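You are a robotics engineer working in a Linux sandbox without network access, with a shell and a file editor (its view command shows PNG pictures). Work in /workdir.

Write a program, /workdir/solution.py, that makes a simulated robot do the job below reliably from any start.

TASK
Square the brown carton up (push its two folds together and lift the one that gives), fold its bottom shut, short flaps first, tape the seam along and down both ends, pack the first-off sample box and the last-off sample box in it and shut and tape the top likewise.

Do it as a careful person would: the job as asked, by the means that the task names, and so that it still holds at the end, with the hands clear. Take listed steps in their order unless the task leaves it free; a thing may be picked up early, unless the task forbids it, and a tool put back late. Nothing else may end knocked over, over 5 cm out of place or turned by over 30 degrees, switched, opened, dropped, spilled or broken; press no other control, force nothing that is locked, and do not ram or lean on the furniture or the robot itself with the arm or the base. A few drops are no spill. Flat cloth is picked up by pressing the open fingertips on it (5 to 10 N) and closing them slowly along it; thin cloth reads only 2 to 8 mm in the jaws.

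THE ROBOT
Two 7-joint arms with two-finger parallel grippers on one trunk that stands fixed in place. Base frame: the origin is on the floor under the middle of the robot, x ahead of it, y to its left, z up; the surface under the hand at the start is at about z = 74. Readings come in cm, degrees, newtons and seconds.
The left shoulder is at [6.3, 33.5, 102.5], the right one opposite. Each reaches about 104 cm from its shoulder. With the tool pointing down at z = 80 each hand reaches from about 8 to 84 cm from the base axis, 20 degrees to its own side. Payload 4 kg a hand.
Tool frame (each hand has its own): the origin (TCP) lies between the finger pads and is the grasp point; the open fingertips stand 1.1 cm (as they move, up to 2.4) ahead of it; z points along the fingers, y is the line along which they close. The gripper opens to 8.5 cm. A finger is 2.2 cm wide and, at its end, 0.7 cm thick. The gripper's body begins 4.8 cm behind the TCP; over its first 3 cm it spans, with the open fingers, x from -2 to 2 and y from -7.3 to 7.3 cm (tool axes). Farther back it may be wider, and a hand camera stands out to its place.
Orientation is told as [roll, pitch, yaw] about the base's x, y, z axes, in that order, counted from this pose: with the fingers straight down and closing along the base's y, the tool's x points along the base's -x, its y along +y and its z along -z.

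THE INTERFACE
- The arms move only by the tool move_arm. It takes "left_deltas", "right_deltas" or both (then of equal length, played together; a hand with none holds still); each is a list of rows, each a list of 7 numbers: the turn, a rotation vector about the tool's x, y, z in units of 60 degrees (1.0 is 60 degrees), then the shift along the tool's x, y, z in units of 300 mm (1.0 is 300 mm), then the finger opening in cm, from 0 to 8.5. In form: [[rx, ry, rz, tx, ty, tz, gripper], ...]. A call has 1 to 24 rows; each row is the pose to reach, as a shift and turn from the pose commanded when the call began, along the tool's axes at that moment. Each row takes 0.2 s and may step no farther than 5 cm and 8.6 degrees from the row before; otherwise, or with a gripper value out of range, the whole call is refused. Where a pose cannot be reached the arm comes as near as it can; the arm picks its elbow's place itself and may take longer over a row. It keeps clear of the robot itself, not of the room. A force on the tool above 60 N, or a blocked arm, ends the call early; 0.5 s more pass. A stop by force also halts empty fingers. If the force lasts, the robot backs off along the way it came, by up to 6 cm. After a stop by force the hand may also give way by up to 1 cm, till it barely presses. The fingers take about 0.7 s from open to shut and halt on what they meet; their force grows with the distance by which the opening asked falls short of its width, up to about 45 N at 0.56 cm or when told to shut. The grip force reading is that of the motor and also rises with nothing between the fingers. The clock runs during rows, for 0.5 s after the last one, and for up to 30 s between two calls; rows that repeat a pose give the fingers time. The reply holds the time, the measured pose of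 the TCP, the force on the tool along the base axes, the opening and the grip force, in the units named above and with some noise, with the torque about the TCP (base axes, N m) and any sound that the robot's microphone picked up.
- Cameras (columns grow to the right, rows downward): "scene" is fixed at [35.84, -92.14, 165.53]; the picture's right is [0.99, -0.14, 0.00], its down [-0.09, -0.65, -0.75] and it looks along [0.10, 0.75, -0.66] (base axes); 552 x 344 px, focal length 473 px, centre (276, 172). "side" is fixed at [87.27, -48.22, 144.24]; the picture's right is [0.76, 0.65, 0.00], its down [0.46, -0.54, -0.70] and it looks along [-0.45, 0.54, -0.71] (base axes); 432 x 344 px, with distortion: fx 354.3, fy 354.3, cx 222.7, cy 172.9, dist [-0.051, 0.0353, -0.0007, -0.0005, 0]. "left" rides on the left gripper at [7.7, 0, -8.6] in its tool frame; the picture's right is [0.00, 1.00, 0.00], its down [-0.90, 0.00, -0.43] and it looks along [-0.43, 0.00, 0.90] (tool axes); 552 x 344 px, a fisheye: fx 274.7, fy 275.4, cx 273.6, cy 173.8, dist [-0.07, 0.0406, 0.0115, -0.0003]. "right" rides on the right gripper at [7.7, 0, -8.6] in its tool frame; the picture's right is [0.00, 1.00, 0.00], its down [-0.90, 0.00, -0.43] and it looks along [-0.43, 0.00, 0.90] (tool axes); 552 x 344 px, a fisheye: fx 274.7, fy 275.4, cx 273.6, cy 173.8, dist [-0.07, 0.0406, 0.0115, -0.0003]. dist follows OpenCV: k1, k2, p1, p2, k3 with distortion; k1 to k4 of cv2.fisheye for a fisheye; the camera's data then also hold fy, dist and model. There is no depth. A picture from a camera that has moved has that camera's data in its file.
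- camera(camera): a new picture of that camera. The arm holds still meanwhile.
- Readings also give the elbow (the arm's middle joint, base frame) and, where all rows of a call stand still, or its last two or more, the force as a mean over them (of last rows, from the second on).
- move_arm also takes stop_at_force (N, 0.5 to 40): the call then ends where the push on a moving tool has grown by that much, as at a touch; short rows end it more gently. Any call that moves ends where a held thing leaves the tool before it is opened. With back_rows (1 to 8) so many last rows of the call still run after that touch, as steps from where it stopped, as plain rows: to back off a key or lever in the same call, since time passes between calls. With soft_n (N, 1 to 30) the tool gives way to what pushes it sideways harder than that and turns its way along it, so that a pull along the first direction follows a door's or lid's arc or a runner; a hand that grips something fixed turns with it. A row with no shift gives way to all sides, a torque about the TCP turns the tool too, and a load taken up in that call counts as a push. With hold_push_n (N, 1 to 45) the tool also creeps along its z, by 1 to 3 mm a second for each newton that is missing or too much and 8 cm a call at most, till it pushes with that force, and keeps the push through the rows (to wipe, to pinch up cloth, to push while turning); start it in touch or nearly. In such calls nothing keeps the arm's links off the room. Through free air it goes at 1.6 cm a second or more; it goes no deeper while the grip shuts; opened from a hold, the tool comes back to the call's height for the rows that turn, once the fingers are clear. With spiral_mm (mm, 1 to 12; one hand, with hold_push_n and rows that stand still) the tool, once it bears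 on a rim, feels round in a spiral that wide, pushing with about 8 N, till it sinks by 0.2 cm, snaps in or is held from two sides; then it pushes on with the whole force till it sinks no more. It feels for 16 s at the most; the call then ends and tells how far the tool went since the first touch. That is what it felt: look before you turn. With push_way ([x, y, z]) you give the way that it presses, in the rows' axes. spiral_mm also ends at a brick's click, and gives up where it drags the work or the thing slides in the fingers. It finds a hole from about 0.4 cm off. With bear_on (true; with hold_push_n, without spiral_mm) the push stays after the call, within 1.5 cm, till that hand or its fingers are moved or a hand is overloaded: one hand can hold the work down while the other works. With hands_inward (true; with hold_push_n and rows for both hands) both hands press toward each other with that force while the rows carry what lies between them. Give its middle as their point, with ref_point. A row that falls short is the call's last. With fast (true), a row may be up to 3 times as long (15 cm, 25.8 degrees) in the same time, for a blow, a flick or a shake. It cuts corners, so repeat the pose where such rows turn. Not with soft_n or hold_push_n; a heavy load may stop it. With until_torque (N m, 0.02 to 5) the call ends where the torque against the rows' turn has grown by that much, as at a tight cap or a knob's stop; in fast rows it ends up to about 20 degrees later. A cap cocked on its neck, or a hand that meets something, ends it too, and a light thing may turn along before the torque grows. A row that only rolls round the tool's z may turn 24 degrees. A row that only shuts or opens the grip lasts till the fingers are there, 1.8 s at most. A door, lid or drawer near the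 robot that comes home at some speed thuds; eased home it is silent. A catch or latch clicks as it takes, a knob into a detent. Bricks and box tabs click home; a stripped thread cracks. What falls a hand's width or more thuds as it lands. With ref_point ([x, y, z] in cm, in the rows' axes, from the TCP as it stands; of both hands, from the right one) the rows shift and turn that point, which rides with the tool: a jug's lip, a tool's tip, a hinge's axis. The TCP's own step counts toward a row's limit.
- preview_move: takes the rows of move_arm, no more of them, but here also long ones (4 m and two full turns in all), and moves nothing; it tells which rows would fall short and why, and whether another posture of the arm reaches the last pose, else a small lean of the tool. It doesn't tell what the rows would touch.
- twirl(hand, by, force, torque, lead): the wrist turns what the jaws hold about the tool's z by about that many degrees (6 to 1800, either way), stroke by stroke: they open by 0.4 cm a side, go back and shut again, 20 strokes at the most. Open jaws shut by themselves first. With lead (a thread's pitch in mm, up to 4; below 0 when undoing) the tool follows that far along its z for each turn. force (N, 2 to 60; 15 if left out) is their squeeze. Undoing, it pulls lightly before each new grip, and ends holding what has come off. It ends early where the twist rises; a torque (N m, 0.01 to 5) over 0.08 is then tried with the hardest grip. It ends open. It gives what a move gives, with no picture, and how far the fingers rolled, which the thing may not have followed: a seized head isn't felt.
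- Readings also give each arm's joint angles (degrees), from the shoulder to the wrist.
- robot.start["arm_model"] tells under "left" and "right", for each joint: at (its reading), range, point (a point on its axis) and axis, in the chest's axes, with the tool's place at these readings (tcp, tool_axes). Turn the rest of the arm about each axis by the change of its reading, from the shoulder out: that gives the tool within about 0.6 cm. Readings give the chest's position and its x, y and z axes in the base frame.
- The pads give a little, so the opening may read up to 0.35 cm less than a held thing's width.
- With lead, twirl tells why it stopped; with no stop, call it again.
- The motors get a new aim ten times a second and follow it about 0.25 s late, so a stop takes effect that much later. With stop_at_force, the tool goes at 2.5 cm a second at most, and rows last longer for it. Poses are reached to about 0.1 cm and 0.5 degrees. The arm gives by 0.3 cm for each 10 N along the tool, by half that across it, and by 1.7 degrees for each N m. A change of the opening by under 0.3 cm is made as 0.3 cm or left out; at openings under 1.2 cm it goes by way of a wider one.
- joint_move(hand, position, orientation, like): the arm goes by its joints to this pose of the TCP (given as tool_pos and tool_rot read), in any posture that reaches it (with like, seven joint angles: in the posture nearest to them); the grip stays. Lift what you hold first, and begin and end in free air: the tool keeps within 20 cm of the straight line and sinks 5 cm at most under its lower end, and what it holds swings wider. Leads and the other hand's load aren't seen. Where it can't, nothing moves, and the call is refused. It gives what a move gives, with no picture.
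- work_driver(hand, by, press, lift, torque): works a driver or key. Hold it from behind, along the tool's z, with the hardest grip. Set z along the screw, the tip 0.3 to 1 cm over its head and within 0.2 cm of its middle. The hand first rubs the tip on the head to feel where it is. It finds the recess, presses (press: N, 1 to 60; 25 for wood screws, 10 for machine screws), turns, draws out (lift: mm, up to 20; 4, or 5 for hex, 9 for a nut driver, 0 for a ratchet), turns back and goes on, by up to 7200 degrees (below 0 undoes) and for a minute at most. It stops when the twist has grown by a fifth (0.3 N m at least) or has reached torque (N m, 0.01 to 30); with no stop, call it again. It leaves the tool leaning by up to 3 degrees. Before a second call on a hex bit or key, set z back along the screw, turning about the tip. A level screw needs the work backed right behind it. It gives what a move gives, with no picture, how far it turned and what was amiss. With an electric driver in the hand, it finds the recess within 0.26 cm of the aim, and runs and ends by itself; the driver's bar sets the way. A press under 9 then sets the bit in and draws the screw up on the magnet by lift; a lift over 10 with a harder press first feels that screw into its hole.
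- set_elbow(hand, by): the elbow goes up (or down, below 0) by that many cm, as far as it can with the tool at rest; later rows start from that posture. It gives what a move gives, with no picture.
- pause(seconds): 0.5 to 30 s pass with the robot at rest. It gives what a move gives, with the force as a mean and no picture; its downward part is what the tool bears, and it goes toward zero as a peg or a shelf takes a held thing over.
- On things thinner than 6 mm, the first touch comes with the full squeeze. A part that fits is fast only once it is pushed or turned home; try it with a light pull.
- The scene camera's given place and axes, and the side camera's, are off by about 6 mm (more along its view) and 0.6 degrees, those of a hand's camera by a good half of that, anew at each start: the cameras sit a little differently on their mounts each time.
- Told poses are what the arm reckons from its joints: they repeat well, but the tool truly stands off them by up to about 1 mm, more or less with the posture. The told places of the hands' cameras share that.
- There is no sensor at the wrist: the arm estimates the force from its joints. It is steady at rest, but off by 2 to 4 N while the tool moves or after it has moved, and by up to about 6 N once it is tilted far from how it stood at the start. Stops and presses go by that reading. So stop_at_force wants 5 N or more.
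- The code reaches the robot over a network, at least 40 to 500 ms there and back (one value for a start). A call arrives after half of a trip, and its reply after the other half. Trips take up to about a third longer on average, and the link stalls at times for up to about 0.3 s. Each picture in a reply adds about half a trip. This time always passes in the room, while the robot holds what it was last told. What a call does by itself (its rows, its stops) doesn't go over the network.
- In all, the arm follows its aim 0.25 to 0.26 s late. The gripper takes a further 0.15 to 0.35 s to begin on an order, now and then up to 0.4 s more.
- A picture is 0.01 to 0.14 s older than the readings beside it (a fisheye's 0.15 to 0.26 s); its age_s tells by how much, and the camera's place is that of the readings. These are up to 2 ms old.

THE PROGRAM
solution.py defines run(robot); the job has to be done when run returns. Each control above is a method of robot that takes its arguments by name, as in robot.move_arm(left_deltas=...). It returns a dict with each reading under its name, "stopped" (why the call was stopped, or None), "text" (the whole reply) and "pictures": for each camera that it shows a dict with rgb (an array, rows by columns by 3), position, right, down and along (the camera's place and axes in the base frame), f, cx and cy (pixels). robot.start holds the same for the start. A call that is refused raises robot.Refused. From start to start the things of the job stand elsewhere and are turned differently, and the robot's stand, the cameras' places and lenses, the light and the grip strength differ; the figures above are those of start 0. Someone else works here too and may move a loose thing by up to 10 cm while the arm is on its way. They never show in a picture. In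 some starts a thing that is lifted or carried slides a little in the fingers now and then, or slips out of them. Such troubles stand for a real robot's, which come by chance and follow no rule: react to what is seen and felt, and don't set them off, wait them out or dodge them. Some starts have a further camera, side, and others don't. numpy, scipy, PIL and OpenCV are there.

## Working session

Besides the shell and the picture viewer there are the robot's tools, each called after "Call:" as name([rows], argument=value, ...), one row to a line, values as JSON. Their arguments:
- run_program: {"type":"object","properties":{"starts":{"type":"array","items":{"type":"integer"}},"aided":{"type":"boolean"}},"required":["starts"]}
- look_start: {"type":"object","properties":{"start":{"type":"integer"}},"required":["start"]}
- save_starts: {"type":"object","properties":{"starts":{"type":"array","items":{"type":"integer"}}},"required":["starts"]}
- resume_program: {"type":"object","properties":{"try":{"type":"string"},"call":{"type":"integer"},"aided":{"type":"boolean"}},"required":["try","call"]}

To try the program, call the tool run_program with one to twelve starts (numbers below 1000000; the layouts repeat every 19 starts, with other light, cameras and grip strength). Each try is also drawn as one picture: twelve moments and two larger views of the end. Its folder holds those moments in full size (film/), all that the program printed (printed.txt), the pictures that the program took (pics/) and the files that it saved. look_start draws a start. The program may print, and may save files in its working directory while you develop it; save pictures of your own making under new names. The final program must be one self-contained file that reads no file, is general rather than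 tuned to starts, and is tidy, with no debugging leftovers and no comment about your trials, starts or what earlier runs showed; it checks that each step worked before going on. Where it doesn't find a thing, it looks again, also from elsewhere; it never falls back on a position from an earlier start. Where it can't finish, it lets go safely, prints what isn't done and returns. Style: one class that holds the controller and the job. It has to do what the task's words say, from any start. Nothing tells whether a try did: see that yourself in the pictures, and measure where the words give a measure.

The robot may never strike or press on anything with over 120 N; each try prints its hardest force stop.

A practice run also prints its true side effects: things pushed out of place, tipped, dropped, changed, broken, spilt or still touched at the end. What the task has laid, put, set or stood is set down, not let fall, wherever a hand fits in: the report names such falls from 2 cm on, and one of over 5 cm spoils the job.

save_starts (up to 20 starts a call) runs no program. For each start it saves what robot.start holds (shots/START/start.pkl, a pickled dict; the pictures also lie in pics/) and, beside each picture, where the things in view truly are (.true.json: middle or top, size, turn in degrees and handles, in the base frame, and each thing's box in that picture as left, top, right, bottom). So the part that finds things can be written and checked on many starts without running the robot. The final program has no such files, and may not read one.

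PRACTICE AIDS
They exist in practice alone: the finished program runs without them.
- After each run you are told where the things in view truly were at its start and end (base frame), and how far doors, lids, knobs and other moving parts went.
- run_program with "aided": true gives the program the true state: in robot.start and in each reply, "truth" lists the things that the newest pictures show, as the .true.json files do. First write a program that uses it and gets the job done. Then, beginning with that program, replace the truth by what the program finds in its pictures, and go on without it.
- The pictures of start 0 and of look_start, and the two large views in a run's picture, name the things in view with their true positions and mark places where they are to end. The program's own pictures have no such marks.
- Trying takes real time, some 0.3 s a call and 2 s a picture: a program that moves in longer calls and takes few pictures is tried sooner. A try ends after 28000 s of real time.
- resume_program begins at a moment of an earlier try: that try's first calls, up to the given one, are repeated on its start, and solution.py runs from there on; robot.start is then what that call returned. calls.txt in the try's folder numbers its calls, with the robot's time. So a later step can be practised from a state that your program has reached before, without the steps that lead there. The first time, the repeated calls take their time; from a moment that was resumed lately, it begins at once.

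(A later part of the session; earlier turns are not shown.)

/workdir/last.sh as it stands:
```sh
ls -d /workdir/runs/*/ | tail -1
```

Call:
run_program(starts=[3], aided=true)

```text
start 3: the program did not end by itself; ended at 15091 s after 14023 calls; force stops 0; side effects: sample carton back top is still touched; sample carton front top is still touched; sample tape gun is still touched; picture: runs/026_start3/film.png
truly, at the start (base frame, cm): brown carton middle [43.5, 1.8, 74.2], turned -79.0 degrees; first-off sample box middle [33.0, 26.8, 77.4], turned 150.0 degrees; brown carton inside top [39.1, 0.9, 81.3], turned -79.0 degrees; last-off sample box middle [54.5, 23.0, 77.4], turned 91.0 degrees; brown carton back wall middle [46.2, -11.9, 75.1], turned to 178.0 degrees (shut 90.0, open 0.0); brown carton back bottom flap middle [37.8, -13.6, 75.1], turned to 0.0 degrees (shut 90.0, open 0.0); brown carton right wall middle [46.8, -14.9, 74.4], turned to 2.0 degrees (shut 90.0, open 0.0); brown carton back top flap middle [54.7, -10.2, 75.1], turned to 0.0 degrees (shut 90.0, open 0.0); brown carton right bottom flap middle [38.7, -16.5, 74.4], turned to -0.0 degrees (shut 90.0, open 0.0); brown carton right top flap middle [54.9, -13.2, 74.4], turned to -0.0 degrees (shut 90.0, open 0.0); brown carton left wall middle [42.9, 4.8, 74.8], turned to 2.0 degrees (shut 90.0, open 0.0); brown carton front bottom flap middle [35.0, 0.1, 74.2], turned to 0.0 degrees (shut 90.0, open 0.0); brown carton left bottom flap middle [34.8, 3.1, 74.8], turned to 0.0 degrees (shut 90.0, open 0.0); brown carton front top flap middle [51.9, 3.5, 74.2], turned to 0.0 degrees (shut 90.0, open 0.0); brown carton left top flap middle [51.0, 6.4, 74.8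], turned to 0.0 degrees (shut 90.0, open 0.0); leaflet middle [75.4, -3.9, 87.3], turned -91.0 degrees
truly, at the end (base frame, cm): brown carton middle [46.7, -4.8, 79.2], turned -146.0 degrees; first-off sample box middle [45.8, 2.7, 78.1], turned 35.0 degrees; brown carton inside top [42.7, 1.2, 74.8], turned -146.0 degrees; last-off sample box middle [39.3, -0.7, 78.1], turned 34.0 degrees; brown carton right top flap middle [37.0, -2.5, 83.9], turned to 90.0 degrees (shut 90.0, open 0.0); brown carton front top flap middle [44.7, -1.8, 84.3], turned to 90.3 degrees (shut 90.0, open 0.0); brown carton back top flap middle [40.4, 4.0, 84.3], turned to 90.3 degrees (shut 90.0, open 0.0); red tape gun middle [48.0, -6.0, 93.0], turned 10.0 degrees; brown carton right wall middle [34.1, -4.5, 79.2], turned to 88.5 degrees (shut 90.0, open 0.0); brown carton left top flap middle [48.1, 4.7, 83.9], turned to 90.0 degrees (shut 90.0, open 0.0); brown carton back wall middle [38.4, 7.0, 79.2], turned to 91.5 degrees (shut 90.0, open 0.0); brown carton right bottom flap middle [37.0, -2.5, 74.5], turned to 89.7 degrees (shut 90.0, open 0.0); brown carton front bottom flap middle [44.7, -1.8, 74.2], turned to 90.0 degrees (shut 90.0, open 0.0); brown carton back bottom flap middle [40.4, 4.0, 74.2], turned to 90.0 degrees (shut 90.0, open 0.0); brown carton left wall middle [51.0, 6.8, 79.2], turned to 88.5 degrees (shut 90.0, open 0.0); brown carton left bottom flap middle [48.1, 4.7, 74.5], turned to 89.7 degrees (shut 90.0, open 0.0)
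truly, parts that move: brown carton back wall turns from 90 (shut) to 0 (open) degrees: 178 at the start, 45.1 to 178 on the way, 91.5 at the end; brown carton back bottom flap turns from 90 (shut) to 0 (open) degrees: 0 at the start, 0 to 90.3 on the way, 90 at the end; brown carton right wall turns from 90 (shut) to 0 (open) degrees: 2 at the start, 2 to 134.9 on the way, 88.5 at the end; brown carton back top flap turns from 90 (shut) to 0 (open) degrees: 0 at the start, -0.2 to 90.3 on the way, 90.3 at the end; brown carton right bottom flap turns from 90 (shut) to 0 (open) degrees: -0 at the start, -0 to 113 on the way, 89.7 at the end; brown carton right top flap turns from 90 (shut) to 0 (open) degrees: -0 at the start, -0 to 105.6 on the way, 90 at the end; brown carton left wall turns from 90 (shut) to 0 (open) degrees: 2 at the start, 2 to 134.9 on the way, 88.5 at the end; brown carton front bottom flap turns from 90 (shut) to 0 (open) degrees: 0 at the start, -0.1 to 90.3 on the way, 90 at the end
```

```bash
cd /workdir; d=$(./last.sh); grep -E '==|#' $d/log.txt | head -80; grep -n '>>' $d/log.txt | head -30; wc -l $d/log.txt
```

```text
== 0 find the things call 0 07:21:56
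   #red tape gun [42.8, -39.1, 76.9] 19.0 0 True
   #first-off sample box [33.0, 26.8, 77.4] 150.0 0 True
   #last-off sample box [54.5, 23.0, 77.4] 91.0 0 True
   #leaflet [75.4, -3.9, 87.3] -91.0 0 True
   #edge 65.38496920655788
== 1 move the boxes out of the way call 8 07:22:02
   #first-off sample box [33.0, 26.8, 77.4] 150.0 0 True
   #last-off sample box [54.5, 23.0, 77.4] 91.0 0 True
== 2 slide the carton to the work spot call 34 07:22:31
== 3 square the carton up call 50 07:22:52
   #carton lying 43.94,6.50,81.36 u 0.02,-1.00,0.00 top 1.00,0.02,-0.00 thought 43.9,3.9,74.0 0.02,-1.00,0.00
== 4 stand it on its top flaps call 67 07:23:59
   #carton inverted 44.01,0.06,86.14 u -0.01,-1.00,-0.00 top -0.00,0.00,-1.00 thought 44.0,0.0,74.0 -0.00,-1.00,-0.00
== 5 fold the short bottom flaps call 79 07:24:23
   #carton inverted 44.05,0.02,86.14 u -0.01,-1.00,-0.00 top -0.00,0.00,-1.00 thought 44.0,0.1,74.0 0.00,-1.00,0.00
== 6 fold the long bottom flaps call 88 07:24:44
   #carton inverted 44.11,0.04,86.14 u 0.00,-1.00,-0.00 top -0.00,0.00,-1.00 thought 44.1,0.0,74.0 0.00,-1.00,0.00
== 7 tape the bottom call 104 07:25:27
   #carton inverted 43.00,0.02,86.14 u -0.87,-0.50,-0.00 top 0.00,0.00,-1.00 thought 43.0,0.0,74.0 -0.87,-0.50,0.00
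   #red tape gun [42.8, -39.1, 76.9] 19.0 0 True
   #held 4.2,-1.7,0.8 -5.1,0.0,0.8 27.9
   #held 4.3,-1.7,0.8 -5.1,-0.0,0.8 28.1
   #carton inverted 43.16,-0.10,86.14 u -0.86,-0.51,-0.00 top 0.00,0.00,-1.00 thought 43.0,0.0,74.0 -0.87,-0.50,0.00
== 8 turn the carton over call 155 07:27:59
   #carton inverted 44.10,0.10,86.14 u -0.00,-1.00,-0.00 top -0.00,0.00,-1.00 thought 44.0,0.0,74.0 -0.00,-1.00,-0.00
   #carton lying 44.01,-0.01,81.35 u 0.00,-1.00,-0.00 top 1.00,0.00,-0.00 thought 44.0,0.0,74.0 -0.00,-1.00,-0.00
   #carton upright 44.00,-0.05,79.24 u -0.00,-1.00,-0.00 top -0.00,-0.00,1.00 thought 44.0,0.0,74.0 -0.00,-1.00,-0.00
== 9 pack the first-off sample box call 192 07:29:21
   #first-off sample box [34.1, 28.0, 77.4] -180.0 0 True
   #carton upright 44.00,-0.05,79.24 u -0.00,-1.00,-0.00 top -0.00,-0.00,1.00 thought 44.0,-0.0,74.0 0.00,-1.00,0.00
== 10 pack the last-off sample box call 210 07:29:48
   #last-off sample box [54.1, 28.0, 77.4] 0.0 0 True
   #carton upright 44.00,-0.07,79.24 u -0.00,-1.00,-0.00 top -0.00,-0.00,1.00 thought 44.0,-0.0,74.0 0.00,-1.00,0.00
== 11 fold the short top flaps call 228 07:30:16
   #carton upright 44.00,-0.07,79.24 u -0.00,-1.00,-0.00 top -0.00,-0.00,1.00 thought 44.0,-0.1,74.0 0.00,-1.00,0.00
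== 12 fold the long top flaps call 237 07:30:43
   #carton upright 43.90,0.03,79.24 u 0.01,-1.00,-0.00 top -0.00,-0.00,1.00 thought 44.0,-0.1,74.0 0.00,-1.00,0.00
== 13 tape the top call 255 07:31:36
   #carton upright 43.05,-0.01,79.24 u -0.86,-0.51,-0.00 top -0.00,0.00,1.00 thought 43.0,0.0,74.0 -0.87,-0.50,0.00
   #red tape gun [43.0, -39.1, 76.9] 19.0 0 True
   #held 3.9,-1.7,0.9 -5.4,-0.1,0.9 27.6
   #held 3.9,-1.7,0.9 -5.5,-0.1,0.9 27.4
44:   >> 44 place_flat:379 stopped in row 6 (left hand): the held thing left the tool; the commanded pose is now the measured one
123:   >> 132 tape:640 heard: rip, rip, rip, rip
130:   >> 138 tape:643 heard: rip, rip, rip, rip
134:   >> 141 tape:645 heard: snap
157:   >> 162 swivel:490 right hand out of reach, approached as far as the arm can: row 3 (row 3: joint 6, 7 at its end (1 is at the shoulder); short by 3.7 cm and 0.0 degrees)
160:   >> 163 view_carton:282 right hand out of reach, approached as far as the arm can: row 1 (row 1: joint 6, 7 at its end (1 is at the shoulder); short by 2.5 cm and 0.0 degrees)
274:   >> 281 tape:635 right hand out of reach, approached as far as the arm can: row 12 (row 12: joint 6, 7 at its end (1 is at the shoulder); short by 0.6 cm and 3.0 degrees)
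277:   >> 282 tape:636 right hand out of reach, approached as far as the arm can: row 1 (row 1: joint 6, 7 at its end (1 is at the shoulder); short by 2.6 cm and 3.0 degrees)
281:   >> 284 tape:638 right hand out of reach, approached as far as the arm can: row 4 (row 4: joint 6, 7 at its end (1 is at the shoulder); short by 0.4 cm and 1.0 degrees)
284:   >> 285 tape:638 right hand out of reach, approached as far as the arm can: row 3 (row 3: joint 6, 7 at its end (1 is at the shoulder); short by 0.4 cm and 1.0 degrees)
287:   >> 286 tape:638 right hand out of reach, approached as far as the arm can: row 3 (row 3: joint 6, 7 at its end (1 is at the shoulder); short by 0.4 cm and 1.0 degrees)
290:   >> 287 tape:638 right hand out of reach, approached as far as the arm can: row 3 (row 3: joint 6, 7 at its end (1 is at the shoulder); short by 0.4 cm and 1.0 degrees)
293:   >> 288 tape:638 right hand out of reach, approached as far as the arm can: row 3 (row 3: joint 6, 7 at its end (1 is at the shoulder); short by 0.4 cm and 1.0 degrees)
296:   >> 289 tape:638 right hand out of reach, approached as far as the arm can: row 3 (row 3: joint 6, 7 at its end (1 is at the shoulder); short by 0.4 cm and 1.0 degrees)
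299:   >> 290 tape:638 right hand out of reach, approached as far as the arm can: row 3 (row 3: joint 6, 7 at its end (1 is at the shoulder); short by 0.4 cm and 1.0 degrees)
302:   >> 291 tape:638 right hand out of reach, approached as far as the arm can: row 2 (row 2: joint 6, 7 at its end (1 is at the shoulder); short by 0.3 cm and 1.0 degrees)
305:   >> 292 tape:638 right hand out of reach, approached as far as the arm can: row 2 (row 2: joint 6, 7 at its end (1 is at the shoulder); short by 0.3 cm and 1.0 degrees)
308:   >> 293 tape:638 right hand out of reach, approached as far as the arm can: row 2 (row 2: joint 6, 7 at its end (1 is at the shoulder); short by 0.3 cm and 1.0 degrees)
311:   >> 294 tape:638 right hand out of reach, approached as far as the arm can: row 2 (row 2: joint 6, 7 at its end (1 is at the shoulder); short by 0.4 cm and 1.0 degrees)
314:   >> 295 tape:638 right hand out of reach, approached as far as the arm can: row 2 (row 2: joint 6, 7 at its end (1 is at the shoulder); short by 0.4 cm and 1.0 degrees)
317:   >> 296 tape:638 right hand out of reach, approached as far as the arm can: row 2 (row 2: joint 6, 7 at its end (1 is at the shoulder); short by 0.4 cm and 1.0 degrees)
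320:   >> 297 tape:638 right hand out of reach, approached as far as the arm can: row 2 (row 2: joint 6, 7 at its end (1 is at the shoulder); short by 0.4 cm and 1.0 degrees)
323:   >> 298 tape:638 right hand out of reach, approached as far as the arm can: row 2 (row 2: joint 6, 7 at its end (1 is at the shoulder); short by 0.4 cm and 1.0 degrees)
326:   >> 299 tape:638 right hand out of reach, approached as far as the arm can: row 2 (row 2: joint 6, 7 at its end (1 is at the shoulder); short by 0.4 cm and 1.0 degrees)
329:   >> 300 tape:638 right hand out of reach, approached as far as the arm can: row 2 (row 2: joint 6, 7 at its end (1 is at the shoulder); short by 0.4 cm and 1.0 degrees)
332:   >> 301 tape:638 right hand out of reach, approached as far as the arm can: row 2 (row 2: joint 6, 7 at its end (1 is at the shoulder); short by 0.4 cm and 1.0 degrees)
335:   >> 302 tape:638 right hand out of reach, approached as far as the arm can: row 2 (row 2: joint 6, 7 at its end (1 is at the shoulder); short by 0.4 cm and 1.0 degrees)
338:   >> 303 tape:638 right hand out of reach, approached as far as the arm can: row 2 (row 2: joint 6, 7 at its end (1 is at the shoulder); short by 0.4 cm and 1.0 degrees)
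341:   >> 304 tape:638 right hand out of reach, approached as far as the arm can: row 2 (row 2: joint 6, 7 at its end (1 is at the shoulder); short by 0.4 cm and 1.0 degrees)
344:   >> 305 tape:638 right hand out of reach, approached as far as the arm can: row 2 (row 2: joint 6, 7 at its end (1 is at the shoulder); short by 0.4 cm and 1.0 degrees)
41496 /workdir/runs/026_start3//log.txt
```

View /workdir/runs/026_start3/film.png

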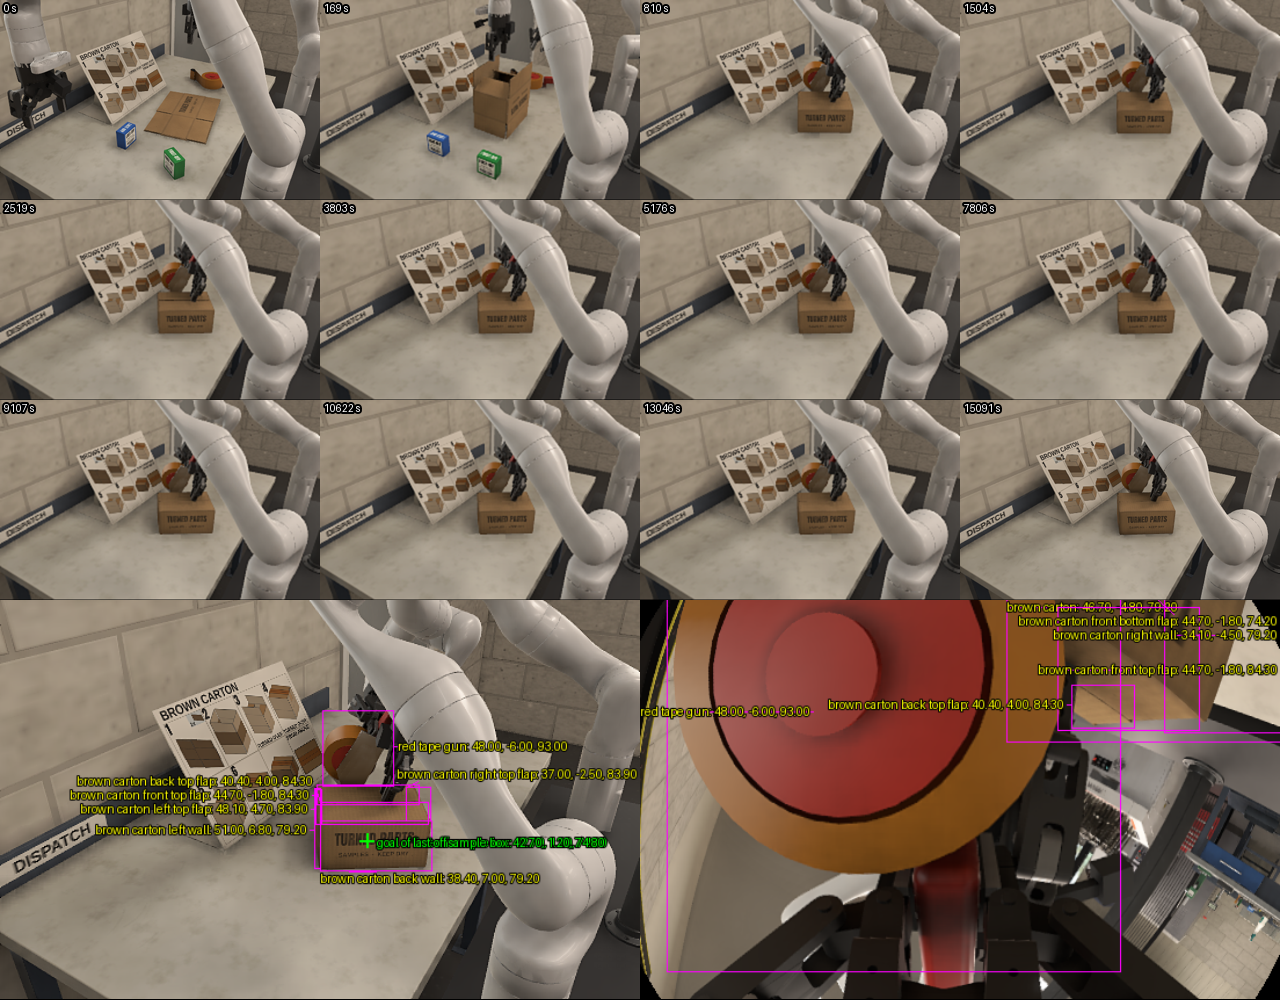

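```bash
cd /workdir && d=$(./last.sh); head -290 $d/log.txt > log026.txt; du -sh $d; sed -n 100,285p log026.txt | cut -c1-190
```

```text
34M	/workdir/runs/026_start3/
   !q 108 swivel:488 right 79,22,43,115,-20,47,-175
109 swivel:489 t214 |l 54.8,6.9,90.0 F-0,1,0 g6.05 |r 31.1,-6.7,89.9 F0,2,-0 g6.05 |C 39.4,6.2,86.1 y-150 t90 W90 B87,86,40,49 T0,-0,1,1
110 swivel:490 t216 |l 54.9,6.8,100.9 F1,0,-2 g6.05 |r 31.1,-6.8,101.0 F1,1,-1 g6.05 |C 39.4,6.2,86.1 y-150 t90 W90 B87,86,40,49 T0,-0,1,1
   !q 110 swivel:490 right 109,16,78,107,-17,66,-175
111 view_carton:283 t219 |l 43.1,13.9,110.0 F-1,-1,-1 g8.52 |r 43.0,-14.0,110.0 F-1,2,-0 g8.52 |C 39.4,6.2,86.1 y-150 t90 W90 B87,86,40,49 T0,-0,1,1
   #carton inverted 43.00,0.02,86.14 u -0.87,-0.50,-0.00 top 0.00,0.00,-1.00 thought 43.0,0.0,74.0 -0.87,-0.50,0.00
115 stand_by:291 t223 |r 42.0,-33.0,105.1 F0,1,1 g8.52 |C 39.4,6.2,86.1 y-150 t90 W90 B87,86,40,49 T0,-0,1,1
116 hold_seam:576 t228 |l 40.5,1.0,103.5 F1,1,2 g7.03 |C 39.4,6.2,86.1 y-150 t90 W90 B87,86,40,49 T0,-0,1,1
117 hold_seam:576 t230 |l 40.0,-1.8,102.2 F0,0,1 g7.03 |C 39.4,6.2,86.1 y-150 t90 W90 B87,86,40,49 T0,-0,1,1
118 hold_seam:577 t235 |l 39.9,-1.9,93.7 F0,0,12 g3.67 |C 39.5,6.0,86.1 y-150 t90 W90 B90,90,90,90 T0,-0,0,1
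119 take_gun:606 t238 |r 39.4,-42.1,93.7 F0,1,-1 g4.63 |C 39.5,6.0,86.1 y-150 t90 W90 B90,90,90,90 T0,-0,0,1
   #red tape gun [42.8, -39.1, 76.9] 19.0 0 True
122 take_gun:608 t241 |r 39.5,-42.1,82.7 F-2,0,1 g4.63 |C 39.5,6.0,86.1 y-150 t90 W90 B90,90,90,90 T0,-0,0,1
123 take_gun:609 t242 |r 39.4,-42.1,77.7 F-0,2,0 g4.63 |C 39.5,6.0,86.1 y-150 t90 W90 B90,90,90,90 T0,-0,0,1
124 take_gun:610 t244 |r 39.4,-42.1,77.7 F-2,2,-0 g2.21 |C 39.5,6.0,86.1 y-150 t90 W90 B90,90,90,90 T0,-0,0,1
125 take_gun:611 t246 |r 39.4,-42.1,79.3 F1,-0,-6 g2.21 |C 39.5,6.0,86.1 y-150 t90 W90 B90,90,90,90 T0,-0,0,1
126 take_gun:612 t248 |r 39.4,-42.1,99.8 F0,1,-5 g2.21 |C 39.5,6.0,86.1 y-150 t90 W90 B90,90,90,90 T0,-0,0,1
   #held 4.2,-1.7,0.8 -5.1,0.0,0.8 27.9
128 tape:635 t253 |r 45.0,-22.0,114.2 F1,1,-7 g2.21 |C 39.5,6.0,86.1 y-150 t90 W90 B90,90,90,90 T0,-0,0,1
129 tape:636 t257 |r 56.1,6.7,104.8 F2,-0,-5 g2.21 |C 39.5,6.0,86.1 y-150 t90 W90 B90,90,90,90 T0,-0,0,1
   #held 4.3,-1.7,0.8 -5.1,-0.0,0.8 28.1
131 tape:638 t260 |r 54.3,5.7,104.8 F6,4,-6 g2.21 |C 39.5,6.0,86.1 y-150 t90 W90 B90,90,90,90 T0,-0,0,1
132 tape:640 t265 |r 49.9,3.3,111.1 F2,2,2 g2.21 |C 39.5,6.0,86.1 y-150 t90 W90 B90,90,90,90 T0,-0,0,1
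   >> 132 tape:640 heard: rip, rip, rip, rip
133 hold_side:587 t266 |l 39.8,-1.8,97.1 F0,-1,-1 g3.53 |C 39.5,6.0,86.1 y-150 t90 W90 B90,90,90,90 T0,-0,0,1
134 hold_side:588 t268 |l 35.8,5.2,99.1 F0,2,-2 g3.53 |C 39.5,6.0,86.1 y-150 t90 W90 B90,90,90,90 T0,-0,0,1
135 hold_side:589 t271 |l 39.2,6.5,98.0 F-2,1,1 g8.52 |C 39.5,6.0,86.1 y-150 t90 W90 B90,90,90,90 T0,-0,0,1
136 hold_side:590 t272 |l 40.2,4.8,94.5 F-1,0,1 g8.52 |C 39.5,6.0,86.1 y-150 t90 W90 B90,90,90,90 T0,-0,0,1
137 hold_side:591 t273 |l 40.2,4.8,92.8 F-0,1,5 g8.52 |C 39.5,6.0,86.1 y-150 t90 W90 B90,90,90,90 T0,-0,0,2
138 tape:643 t279 |r 38.2,-3.6,110.2 F2,0,-7 g2.21 |C 39.5,6.0,86.1 y-150 t90 W90 B90,90,90,90 T0,-0,0,2
   >> 138 tape:643 heard: rip, rip, rip, rip
139 tape:643 t284 |r 27.0,-10.1,107.2 F0,-1,-4 g2.23 |C 39.5,6.0,86.1 y-149 t90 W90 B90,90,90,90 T0,-0,0,1
140 tape:643 t289 |r 22.6,-12.6,99.1 F-1,-1,-6 g2.23 |C 39.6,6.0,86.1 y-149 t90 W90 B90,90,90,90 T0,-0,0,1
141 tape:645 t291 |r 25.9,-10.8,102.0 F-3,-3,-7 g2.23 |C 39.6,6.1,86.1 y-149 t90 W90 B90,90,90,90 T0,-0,0,1
   >> 141 tape:645 heard: snap
142 tape:646 t293 |r 26.7,-10.3,112.6 F1,1,-7 g2.21 |C 39.6,6.1,86.1 y-149 t90 W90 B90,90,90,90 T0,-0,0,1
143 tape:647 t295 |l 38.2,8.3,100.5 F-1,1,0 g8.52 |C 39.5,6.1,86.1 y-149 t90 W90 B90,90,90,90 T0,-0,0,1
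144 tape:648 t296 |r 38.8,-17.2,113.8 F-1,-0,-6 g2.21 |C 39.5,6.1,86.1 y-149 t90 W90 B90,90,90,90 T0,-0,0,1
145 put_gun_back:621 t302 |r 39.4,-42.1,96.9 F-0,1,-6 g2.21 |C 39.5,6.1,86.1 y-149 t90 W90 B90,90,90,90 T0,-0,0,1
146 put_gun_back:621 t304 |r 39.4,-42.1,79.7 F0,0,-5 g2.21 |C 39.5,6.1,86.1 y-149 t90 W90 B90,90,90,90 T0,-0,0,1
147 put_gun_back:622 t306 |r 39.5,-42.1,77.7 F1,2,-2 g2.21 |C 39.5,6.1,86.1 y-149 t90 W90 B90,90,90,90 T0,-0,0,1
148 put_gun_back:623 t307 |r 39.5,-42.1,77.7 F1,2,1 g4.68 |C 39.5,6.1,86.1 y-149 t90 W90 B90,90,90,90 T0,-0,0,1
149 put_gun_back:624 t309 |r 39.4,-42.0,94.1 F2,1,-2 g4.68 |C 39.5,6.1,86.1 y-149 t90 W90 B90,90,90,90 T0,-0,0,1
150 view_carton:282 t310 |r 39.4,-42.1,101.0 F1,2,-3 g4.63 |C 39.5,6.1,86.1 y-149 t90 W90 B90,90,90,90 T0,-0,0,1
151 view_carton:283 t316 |l 41.0,11.7,106.3 F-1,1,-0 g8.52 |r 43.0,-13.9,110.0 F1,1,-1 g8.52 |C 39.5,6.1,86.1 y-149 t90 W90 B90,90,90,90 T0,-0,0,1
152 view_carton:283 t320 |l 43.0,14.0,110.0 F-0,1,-0 g8.52 |r 43.0,-13.9,110.0 F0,-1,-2 g8.52 |C 39.5,6.1,86.1 y-149 t90 W90 B90,90,90,90 T0,-0,0,1
   #carton inverted 43.16,-0.10,86.14 u -0.86,-0.51,-0.00 top 0.00,0.00,-1.00 thought 43.0,0.0,74.0 -0.87,-0.50,0.00
== 8 turn the carton over call 155 07:27:59
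156 swivel:485 t327 |l 54.8,7.0,100.9 F-0,2,-2 g6.05 |r 35.6,-9.5,104.1 F1,1,0 g6.05 |C 39.5,6.1,86.1 y-149 t90 W90 B90,90,90,90 T0,-0,0,1
157 swivel:485 t330 |l 54.8,7.0,100.9 F-0,1,-1 g6.05 |r 31.6,-7.1,100.9 F1,1,0 g6.05 |C 39.5,6.1,86.1 y-149 t90 W90 B90,90,90,90 T0,-0,0,1
158 swivel:486 t332 |l 53.5,6.3,89.8 F0,1,0 g6.05 |r 32.7,-6.3,89.9 F2,-2,-2 g6.05 |C 39.5,6.1,86.1 y-149 t90 W90 B90,90,90,90 T0,-0,0,1
159 swivel:487 t333 |l 53.1,6.1,89.8 F5,4,-2 g6.05 |r 33.4,-6.0,89.9 F-7,-6,1 g6.05 |C 39.6,6.1,86.2 y-149 t90 W90 B90,90,90,90 T0,-0,0,1
160 swivel:488 t338 |l 44.0,11.7,90.3 F0,6,-2 g6.05 |r 44.1,-11.5,90.3 F0,-3,-2 g6.05 |C 36.9,0.1,86.7 y-90 t90 W90 B90,90,90,90 T0,-0,0,1
   !q 160 swivel:488 right -11,82,-114,101,77,108,176
161 swivel:489 t339 |l 43.9,13.7,89.9 F-1,0,-1 g6.05 |r 44.0,-13.6,89.9 F0,3,-1 g6.05 |C 36.9,0.1,86.1 y-90 t90 W90 B90,90,90,90 T0,-0,0,1
   !q 161 swivel:489 right -13,85,-118,104,78,112,175
162 swivel:490 t340 |l 43.9,13.6,100.9 F-0,0,-1 g6.05 |r 43.9,-13.5,97.3 F2,2,-3 g6.05 |C 36.9,0.1,86.1 y-90 t90 W90 B90,90,90,90 T0,-0,0,1
   >> 162 swivel:490 right hand out of reach, approached as far as the arm can: row 3 (row 3: joint 6, 7 at its end (1 is at the shoulder); short by 3.7 cm and 0.0 degrees)
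   !q 162 swivel:490 right -10,79,-124,97,73,118,175
163 view_carton:282 t341 |r 43.8,-13.5,98.4 F2,-0,-2 g6.05 |C 36.9,0.1,86.1 y-90 t90 W90 B90,90,90,90 T0,-0,0,1
   >> 163 view_carton:282 right hand out of reach, approached as far as the arm can: row 1 (row 1: joint 6, 7 at its end (1 is at the shoulder); short by 2.5 cm and 0.0 degrees)
   !q 163 view_carton:282 right -10,77,-124,96,72,118,175
164 view_carton:283 t347 |l 44.0,14.1,110.0 F0,0,0 g8.52 |r 44.0,-13.8,104.8 F1,0,-2 g8.52 |C 36.9,0.1,86.1 y-90 t90 W90 B90,90,90,90 T0,-0,0,1
165 view_carton:283 t352 |l 44.0,14.1,110.0 F-0,2,-0 g8.52 |r 44.0,-14.0,110.1 F1,2,-2 g8.52 |C 36.9,0.1,86.1 y-90 t90 W90 B90,90,90,90 T0,-0,0,1
   #carton inverted 44.10,0.10,86.14 u -0.00,-1.00,-0.00 top -0.00,0.00,-1.00 thought 44.0,0.0,74.0 -0.00,-1.00,-0.00
169 tumble:462 t358 |l 44.1,17.5,95.1 F-0,-1,-1 g6.05 |r 44.1,-17.4,95.2 F2,0,-1 g6.05 |C 36.9,0.1,86.1 y-90 t90 W90 B90,90,90,90 T0,-0,0,1
170 tumble:463 t359 |l 44.2,13.1,86.2 F-1,-0,-4 g6.05 |r 44.2,-12.9,86.1 F0,-2,-3 g6.05 |C 36.9,0.1,86.1 y-90 t90 W90 B90,90,90,90 T0,-0,0,1
171 tumble:464 t361 |l 44.2,12.5,86.1 F1,9,-1 g6.07 |r 44.2,-12.4,86.2 F2,-10,-2 g6.07 |C 37.0,0.0,86.2 y-90 t90 W90 B90,90,90,90 T0,-0,0,1
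172 tumble:465 t366 |l 44.1,12.4,82.9 F-0,10,-2 g6.07 |r 44.0,-12.6,82.8 F1,-6,-2 g6.07 |C 44.1,0.0,75.6 y-90 t0 W90 B90,90,90,90 T0,-0,0,1
173 tumble:466 t368 |l 43.9,15.4,82.5 F-0,0,-0 g5.95 |r 44.0,-15.5,82.5 F1,3,-4 g5.95 |C 44.0,0.0,74.2 y-90 t0 W90 B90,90,90,90 T0,-0,0,1
174 tumble:467 t369 |l 44.0,18.4,93.3 F-2,0,-3 g5.93 |r 43.9,-18.5,93.4 F2,2,-5 g5.95 |C 44.0,0.0,74.2 y-90 t0 W90 B90,90,90,90 T0,-0,0,1
175 view_carton:282 t370 |l 44.0,18.4,97.1 F-1,0,-2 g5.93 |r 43.9,-18.5,97.0 F3,1,-4 g5.95 |C 44.0,0.0,74.2 y-90 t0 W90 B90,90,90,90 T0,-0,0,1
176 view_carton:283 t376 |l 44.0,14.1,105.7 F-0,1,-2 g8.52 |r 44.0,-14.2,105.7 F1,1,-1 g8.52 |C 44.0,0.0,74.2 y-90 t0 W90 B90,90,90,90 T0,-0,0,1
177 view_carton:283 t377 |l 44.0,14.0,106.0 F-1,1,-0 g8.52 |r 44.0,-14.0,106.0 F2,1,-4 g8.52 |C 44.0,0.0,74.2 y-90 t0 W90 B90,90,90,90 T0,-0,0,1
   #carton lying 44.01,-0.01,81.35 u 0.00,-1.00,-0.00 top 1.00,0.00,-0.00 thought 44.0,0.0,74.0 -0.00,-1.00,-0.00
181 tumble:462 t383 |l 46.0,17.5,90.4 F-2,0,-1 g6.05 |r 46.1,-17.5,90.4 F3,3,-0 g6.05 |C 44.0,0.0,74.2 y-90 t0 W90 B90,90,90,90 T0,-0,0,1
182 tumble:463 t385 |l 46.0,13.1,81.3 F-0,0,-1 g6.05 |r 46.0,-13.1,81.3 F0,0,-2 g6.05 |C 44.0,0.0,74.2 y-90 t0 W90 B90,90,90,90 T0,-0,0,1
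183 tumble:464 t386 |l 46.1,12.5,81.3 F-0,9,-2 g6.07 |r 46.1,-12.5,81.4 F1,-7,-2 g6.07 |C 44.1,0.0,74.2 y-90 t0 W90 B90,90,90,90 T0,-0,0,1
184 tumble:465 t391 |l 44.1,12.5,82.7 F-1,8,-1 g6.07 |r 43.9,-12.5,82.7 F-0,-7,-2 g6.07 |C 51.2,-0.1,80.6 y-90 t90 W90 B90,90,90,90 T0,-0,0,1
185 tumble:466 t394 |l 44.0,15.5,82.2 F-0,-1,-0 g6.05 |r 44.0,-15.5,82.3 F-0,4,-3 g5.93 |C 51.2,-0.1,79.2 y-90 t90 W90 B90,90,90,90 T0,-0,0,1
186 tumble:467 t395 |l 44.0,18.5,93.3 F-1,-1,-1 g6.05 |r 43.9,-18.5,93.3 F2,3,-2 g5.93 |C 51.2,-0.1,79.2 y-90 t90 W90 B90,90,90,90 T0,-0,0,1
187 view_carton:282 t396 |l 43.9,18.5,98.0 F-2,-0,-1 g6.05 |r 44.0,-18.5,98.1 F1,3,-4 g5.93 |C 51.2,-0.1,79.2 y-90 t90 W90 B90,90,90,90 T0,-0,0,1
188 view_carton:283 t402 |l 44.0,14.3,106.3 F-0,1,-2 g8.52 |r 44.0,-14.0,107.0 F-1,1,-1 g8.52 |C 51.2,-0.1,79.2 y-90 t90 W90 B90,90,90,90 T0,-0,0,1
   !q 188 view_carton:283 right 39,16,17,84,175,-81,68
189 view_carton:283 t403 |l 44.0,13.9,107.0 F0,1,-1 g8.52 |r 44.0,-14.0,107.0 F-1,1,0 g8.52 |C 51.2,-0.1,79.2 y-90 t90 W90 B90,90,90,90 T0,-0,0,1
   !q 189 view_carton:283 right 39,16,17,84,175,-81,68
   #carton upright 44.00,-0.05,79.24 u -0.00,-1.00,-0.00 top -0.00,-0.00,1.00 thought 44.0,0.0,74.0 -0.00,-1.00,-0.00
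== 9 pack the first-off sample box call 192 07:29:21
193 stand_by:291 t407 |r 42.1,-32.9,105.0 F1,2,-1 g8.52 |C 51.2,-0.1,79.2 y-90 t90 W90 B90,90,90,90 T0,-0,0,1
   !q 193 stand_by:291 right 29,8,34,98,175,-75,95
194 take_box:308 t410 |l 34.1,28.0,93.5 F-0,1,-1 g5.83 |C 51.2,-0.1,79.2 y-90 t90 W90 B90,90,90,90 T0,-0,0,1
   #first-off sample box [34.1, 28.0, 77.4] -180.0 0 True
197 take_box:313 t413 |l 34.2,28.0,84.9 F1,-0,-1 g5.83 |C 51.2,-0.1,79.2 y-90 t90 W90 B90,90,90,90 T0,-0,0,1
198 take_box:314 t415 |l 34.2,28.0,79.4 F0,-0,-1 g5.83 |C 51.2,-0.1,79.2 y-90 t90 W90 B90,90,90,90 T0,-0,0,1
199 take_box:315 t416 |l 34.2,28.0,79.4 F-2,1,-1 g4.03 |C 51.2,-0.1,79.2 y-90 t90 W90 B90,90,90,90 T0,-0,0,1
200 take_box:316 t419 |l 34.2,28.0,79.4 F-3,2,-0 g3.60 |C 51.2,-0.1,79.2 y-90 t90 W90 B90,90,90,90 T0,-0,0,1
201 pack:349 t421 |l 34.1,28.0,99.5 F-1,1,-3 g3.60 |C 51.2,-0.1,79.2 y-90 t90 W90 B90,90,90,90 T0,-0,0,1
202 pack:350 t424 |l 44.0,4.2,99.5 F-1,-0,-4 g3.60 |C 51.2,-0.1,79.2 y-90 t90 W90 B90,90,90,90 T0,-0,0,1
203 pack:351 t426 |l 44.1,4.2,81.5 F1,0,-4 g3.60 |C 51.2,-0.1,79.2 y-90 t90 W90 B90,90,90,90 T0,-0,0,1
204 pack:352 t428 |l 44.2,4.2,80.2 F2,1,-1 g3.60 |C 51.2,-0.1,79.2 y-90 t90 W90 B90,90,90,90 T0,-0,0,1
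205 pack:353 t430 |l 44.1,4.2,80.0 F0,-0,-1 g4.75 |C 51.2,-0.1,79.2 y-90 t90 W90 B90,90,90,90 T0,-0,0,1
206 pack:354 t433 |l 44.0,4.2,99.2 F-0,-0,-0 g4.75 |C 51.2,-0.1,79.2 y-90 t90 W90 B90,90,90,90 T0,-0,0,1
207 view_carton:283 t438 |l 44.1,14.1,107.0 F-0,0,-1 g8.52 |r 44.1,-14.1,107.0 F1,-0,1 g8.52 |C 51.2,-0.1,79.2 y-90 t90 W90 B90,90,90,90 T0,-0,0,1
   !q 207 view_carton:283 right 44,16,24,84,173,-81,70
   #carton upright 44.00,-0.05,79.24 u -0.00,-1.00,-0.00 top -0.00,-0.00,1.00 thought 44.0,-0.0,74.0 0.00,-1.00,0.00
== 10 pack the last-off sample box call 210 07:29:48
211 stand_by:291 t442 |r 42.0,-33.0,104.9 F2,2,-0 g8.52 |C 51.2,-0.1,79.2 y-90 t90 W90 B90,90,90,90 T0,-0,0,1
   !q 211 stand_by:291 right 26,8,31,98,176,-75,96
212 take_box:308 t446 |l 53.9,27.9,93.4 F-0,2,-1 g5.83 |C 51.2,-0.1,79.2 y-90 t90 W90 B90,-,90,90 T0,-0,0,1
   #last-off sample box [54.1, 28.0, 77.4] 0.0 0 True
215 take_box:313 t449 |l 54.0,27.9,85.0 F1,1,-2 g5.83 |C 51.2,-0.1,79.2 y-90 t90 W90 B90,90,90,90 T0,-0,0,1
216 take_box:314 t450 |l 53.9,27.9,79.5 F0,1,-2 g5.83 |C 51.2,-0.1,79.2 y-90 t90 W90 B90,90,90,90 T0,-0,0,1
217 take_box:315 t452 |l 54.0,27.9,79.5 F-1,0,-2 g4.03 |C 51.2,-0.1,79.2 y-90 t90 W90 B90,90,90,90 T0,-0,0,1
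218 take_box:316 t454 |l 53.9,27.9,79.5 F-2,1,-1 g3.60 |C 51.2,-0.1,79.2 y-90 t90 W90 B90,90,90,90 T0,-0,0,1
219 pack:349 t456 |l 54.0,28.0,99.5 F-2,-1,-5 g3.60 |C 51.2,-0.1,79.2 y-90 t90 W90 B90,90,90,90 T0,-0,0,1
220 pack:350 t459 |l 43.9,-4.3,99.5 F-1,2,-4 g3.60 |C 51.2,-0.1,79.2 y-90 t90 W90 B90,90,90,90 T0,-0,0,1
221 pack:351 t462 |l 43.8,-4.3,81.4 F-1,0,-5 g3.60 |C 51.2,-0.1,79.2 y-90 t90 W90 B90,90,90,90 T0,-0,0,1
222 pack:352 t463 |l 43.8,-4.3,80.3 F-2,2,2 g3.60 |C 51.2,-0.1,79.2 y-90 t90 W90 B90,90,90,90 T0,-0,0,1
223 pack:353 t465 |l 43.8,-4.3,80.3 F-1,0,-1 g4.75 |C 51.2,-0.1,79.2 y-90 t90 W90 B90,90,90,90 T0,-0,0,1
224 pack:354 t468 |l 43.9,-4.3,99.2 F-2,0,-2 g4.75 |C 51.2,-0.1,79.2 y-90 t90 W90 B90,90,90,90 T0,-0,0,1
225 view_carton:283 t471 |l 44.0,13.8,107.0 F-0,1,-2 g8.52 |r 44.0,-14.2,107.0 F-0,-0,-0 g8.52 |C 51.2,-0.1,79.2 y-90 t90 W90 B90,90,90,90 T0,-0,0,1
   !q 225 view_carton:283 right 45,16,25,84,173,-81,71
   #carton upright 44.00,-0.07,79.24 u -0.00,-1.00,-0.00 top -0.00,-0.00,1.00 thought 44.0,-0.0,74.0 0.00,-1.00,0.00
== 11 fold the short top flaps call 228 07:30:16
229 fold_short_f:524 t475 |l 44.1,14.0,94.8 F1,-0,0 g0.00 |r 43.9,-14.0,94.7 F0,2,0 g0.00 |C 51.2,-0.1,79.2 y-90 t90 W90 B90,90,90,90 T0,-0,0,1
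230 fold_short_f:525 t478 |l 44.1,5.3,85.5 F-2,2,3 g0.00 |r 44.0,-5.3,85.4 F0,1,3 g0.00 |C 51.2,-0.1,79.2 y-90 t90 W90 B90,90,90,90 T104,105,0,1
232 fold_short_f:527 t488 |l 44.0,8.8,89.2 F-0,2,0 g0.00 |r 43.9,-8.9,89.2 F1,2,-1 g0.00 |C 51.2,-0.1,79.2 y-90 t90 W90 B90,90,90,90 T61,62,0,1
233 view_carton:282 t489 |l 44.0,8.8,98.0 F-0,-0,-1 g0.00 |r 43.9,-8.8,98.0 F1,3,-2 g0.00 |C 51.2,-0.1,79.2 y-90 t90 W90 B90,90,90,90 T61,62,0,1
234 view_carton:283 t490 |l 44.1,13.9,107.0 F-1,1,-0 g8.52 |r 44.0,-14.0,106.9 F1,2,-0 g8.52 |C 51.2,-0.1,79.2 y-90 t90 W90 B90,90,90,90 T61,62,0,1
   !q 234 view_carton:283 right 44,16,23,84,174,-81,69
   #carton upright 44.00,-0.07,79.24 u -0.00,-1.00,-0.00 top -0.00,-0.00,1.00 thought 44.0,-0.1,74.0 0.00,-1.00,0.00
== 12 fold the long top flaps call 237 07:30:43
238 fold_long_fl:548 t498 |l 46.7,0.0,95.5 F1,1,-2 g8.47 |r 36.8,-14.9,96.1 F2,-0,-0 g3.00 |C 51.2,-0.1,79.2 y-90 t90 W90 B90,90,90,90 T61,62,0,1
239 fold_long_fl:549 t499 |l 46.8,0.1,90.4 F-1,1,-1 g8.52 |r 36.8,-14.0,91.7 F2,2,-2 g3.00 |C 51.2,-0.1,79.2 y-90 t90 W90 B90,90,90,90 T61,62,0,1
240 fold_long_fl:550 t501 |l 46.8,0.0,84.9 F-0,1,3 g8.52 |C 51.2,-0.1,79.2 y-90 t90 W90 B90,90,90,90 T93,92,0,1
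241 fold_long_fl:551 t503 |r 36.8,-9.7,89.4 F2,0,-3 g3.00 |C 51.2,-0.1,79.2 y-90 t90 W90 B90,90,90,90 T93,93,0,1
242 fold_long_fl:552 t505 |r 36.8,-9.7,89.4 F1,0,-3 g0.36 |C 51.2,-0.1,79.2 y-90 t90 W90 B90,90,90,90 T93,93,0,-0
243 fold_long_fl:553 t508 |r 40.7,-9.7,87.7 F0,-2,0 g0.36 |C 51.2,-0.1,79.2 y-90 t90 W90 B90,90,90,90 T93,93,0,49
244 fold_long_fl:554 t510 |l 53.7,0.1,90.2 F-1,1,0 g8.47 |C 51.2,-0.1,79.2 y-90 t90 W90 B90,90,90,90 T87,86,0,48
245 fold_long_fl:555 t513 |l 45.7,0.1,85.8 F3,1,3 g8.52 |r 41.6,-9.6,86.0 F-1,0,0 g0.36 |C 50.9,0.1,79.2 y-89 t90 W90 B90,90,90,90 T90,90,88,71
247 fold_long_fl:558 t524 |l 48.0,0.1,94.5 F-0,1,-1 g8.52 |r 40.4,-9.6,88.0 F2,-0,-2 g0.36 |C 51.1,0.1,79.2 y-90 t90 W90 B90,90,90,90 T86,87,49,44
248 fold_long_fl:560 t525 |r 40.4,-9.6,88.0 F2,-1,1 g1.99 |C 51.1,0.1,79.2 y-90 t90 W90 B90,90,90,90 T86,87,49,40
249 fold_long_fl:561 t527 |r 43.0,-16.7,95.7 F2,1,-3 g1.99 |C 51.1,0.1,79.2 y-90 t90 W90 B90,90,90,90 T86,87,49,40
250 view_carton:282 t528 |l 47.9,0.1,98.1 F1,2,-1 g8.47 |r 43.0,-16.7,98.0 F2,1,-2 g1.99 |C 51.1,0.1,79.2 y-90 t90 W90 B90,90,90,90 T86,87,49,40
251 view_carton:283 t534 |l 43.9,14.1,107.0 F-1,2,-1 g8.47 |r 43.9,-14.5,106.0 F1,-1,-2 g8.52 |C 51.1,0.1,79.2 y-90 t90 W90 B90,90,90,90 T86,87,49,40
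   !q 251 view_carton:283 right 16,16,-6,86,173,-78,47
252 view_carton:283 t535 |l 43.9,14.1,107.0 F-1,2,0 g8.47 |r 44.0,-14.1,107.1 F0,2,-1 g8.52 |C 51.1,0.1,79.2 y-90 t90 W90 B90,90,90,90 T86,87,49,40
   !q 252 view_carton:283 right 38,16,17,84,175,-81,69
   #carton upright 43.90,0.03,79.24 u 0.01,-1.00,-0.00 top -0.00,-0.00,1.00 thought 44.0,-0.1,74.0 0.00,-1.00,0.00
== 13 tape the top call 255 07:31:36
256 swivel:485 t538 |l 44.0,13.6,94.1 F-1,0,-2 g6.00 |r 43.9,-13.5,94.0 F2,2,-0 g6.00 |C 51.1,0.1,79.2 y-90 t90 W90 B90,90,90,90 T86,87,49,40
257 swivel:486 t540 |l 44.0,12.2,83.1 F-1,2,-1 g6.00 |r 43.8,-12.1,83.0 F1,1,-0 g6.00 |C 51.1,0.1,79.2 y-90 t90 W90 B90,90,90,90 T86,87,49,40
258 swivel:487 t541 |l 44.0,11.6,83.1 F-0,7,0 g6.00 |r 43.9,-11.5,83.0 F-2,-4,-0 g6.05 |C 51.1,0.1,79.2 y-90 t90 W90 B90,90,90,90 T86,87,49,40
259 swivel:488 t545 |l 53.0,5.8,83.6 F-0,4,-1 g6.00 |r 33.0,-5.8,83.4 F1,-2,-2 g6.00 |C 46.7,-6.2,79.2 y-149 t90 W90 B90,90,90,90 T86,87,48,40
260 swivel:489 t547 |l 54.9,6.8,83.1 F-0,1,1 g6.00 |r 31.2,-6.9,83.0 F4,4,2 g6.00 |C 46.7,-6.2,79.2 y-149 t90 W90 B90,90,90,90 T86,87,48,40
261 swivel:490 t548 |l 54.8,6.8,94.1 F0,0,-0 g6.00 |r 31.2,-6.8,94.0 F2,2,-2 g6.00 |C 46.7,-6.2,79.2 y-149 t90 W90 B90,90,90,90 T86,87,48,40
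262 view_carton:282 t549 |l 54.8,6.8,98.1 F0,1,-2 g6.00 |r 31.2,-6.9,97.9 F0,-0,-3 g6.00 |C 46.7,-6.2,79.2 y-149 t90 W90 B90,90,90,90 T86,87,48,40
263 view_carton:283 t552 |l 43.0,13.9,107.1 F0,-1,-1 g8.52 |r 43.0,-14.0,106.9 F0,0,-1 g8.52 |C 46.7,-6.2,79.2 y-149 t90 W90 B90,90,90,90 T86,87,48,40
   #carton upright 43.05,-0.01,79.24 u -0.86,-0.51,-0.00 top -0.00,0.00,1.00 thought 43.0,0.0,74.0 -0.87,-0.50,0.00
267 stand_by:291 t556 |r 42.1,-32.9,105.0 F1,0,0 g8.52 |C 46.7,-6.2,79.2 y-149 t90 W90 B90,90,90,90 T86,87,48,40
   !q 267 stand_by:291 right 42,9,50,98,173,-76,99
268 hold_seam:576 t561 |l 40.6,1.0,97.4 F-1,-0,-2 g7.13 |C 46.7,-6.2,79.2 y-149 t90 W90 B90,90,90,90 T86,87,48,40
269 hold_seam:576 t563 |l 40.1,-1.6,95.3 F-1,0,0 g7.08 |C 46.7,-6.2,79.2 y-149 t90 W90 B90,90,90,90 T86,87,48,40
270 hold_seam:577 t568 |l 40.1,-1.9,86.8 F0,2,11 g3.77 |C 46.7,-6.2,79.2 y-149 t90 W90 B90,90,90,90 T90,90,90,90
271 take_gun:606 t574 |r 40.2,-40.0,96.3 F2,1,-0 g4.61 |C 46.7,-6.2,79.2 y-149 t90 W90 B90,90,90,90 T90,90,90,90
272 take_gun:606 t576 |r 39.6,-42.1,93.7 F1,1,0 g4.61 |C 46.7,-6.2,79.2 y-149 t90 W90 B90,90,90,90 T90,90,90,90
   #red tape gun [43.0, -39.1, 76.9] 19.0 0 True
275 take_gun:608 t578 |r 39.8,-42.1,82.7 F0,-1,-1 g4.61 |C 46.7,-6.2,79.2 y-149 t90 W90 B90,90,90,90 T90,90,90,90
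276 take_gun:609 t580 |r 39.8,-42.1,77.8 F2,2,-1 g4.61 |C 46.7,-6.2,79.2 y-149 t90 W90 B90,90,90,90 T90,90,90,90
277 take_gun:610 t582 |r 39.8,-42.1,77.8 F0,1,-1 g2.21 |C 46.7,-6.2,79.2 y-149 t90 W90 B90,90,90,90 T90,90,90,90
278 take_gun:611 t583 |r 39.8,-42.1,79.3 F2,-1,-6 g2.21 |C 46.7,-6.2,79.2 y-149 t90 W90 B90,90,90,90 T90,90,90,90
279 take_gun:612 t586 |r 39.8,-42.0,99.8 F0,2,-8 g2.21 |C 46.7,-6.2,79.2 y-149 t90 W90 B90,90,90,90 T90,90,90,90
   #held 3.9,-1.7,0.9 -5.4,-0.1,0.9 27.6
281 tape:635 t589 |r 42.7,-30.4,104.0 F0,1,-4 g2.21 |C 46.7,-6.2,79.2 y-149 t90 W90 B90,90,90,90 T90,90,90,90
   >> 281 tape:635 right hand out of reach, approached as far as the arm can: row 12 (row 12: joint 6, 7 at its end (1 is at the shoulder); short by 0.6 cm and 3.0 degrees)
   !q 281 tape:635 right -7,40,20,76,145,-118,-175
282 tape:636 t590 |r 42.8,-30.1,103.9 F2,1,-4 g2.21 |C 46.7,-6.2,79.2 y-149 t90 W90 B90,90,90,90 T90,90,90,90
   >> 282 tape:636 right hand out of reach, approached as far as the arm can: row 1 (row 1: joint 6, 7 at its end (1 is at the shoulder); short by 2.6 cm and 3.0 degrees)
   !q 282 tape:636 right -6,40,21,76,145,-117,-176
   #held 3.9,-1.7,0.9 -5.5,-0.1,0.9 27.4
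284 tape:638 t592 |r 42.9,-29.2,103.6 F3,1,-4 g2.21 |C 46.7,-6.2,79.2 y-149 t90 W90 B90,90,90,90 T90,90,90,90
   >> 284 tape:638 right hand out of reach, approached as far as the arm can: row 4 (row 4: joint 6, 7 at its end (1 is at the shoulder); short by 0.4 cm and 1.0 degrees)
   !q 284 tape:638 right -5,41,23,77,143,-117,-175
285 tape:638 t593 |r 43.1,-28.7,103.5 F2,-1,-4 g2.21 |C 46.7,-6.2,79.2 y-149 t90 W90 B90,90,90,90 T90,90,90,90
   >> 285 tape:638 right hand out of reach, approached as far as the arm can: row 3 (row 3: joint 6, 7 at its end (1 is at the shoulder); short by 0.4 cm and 1.0 degrees)
   !q 285 tape:638 right -4,41,23,77,142,-117,-176
```

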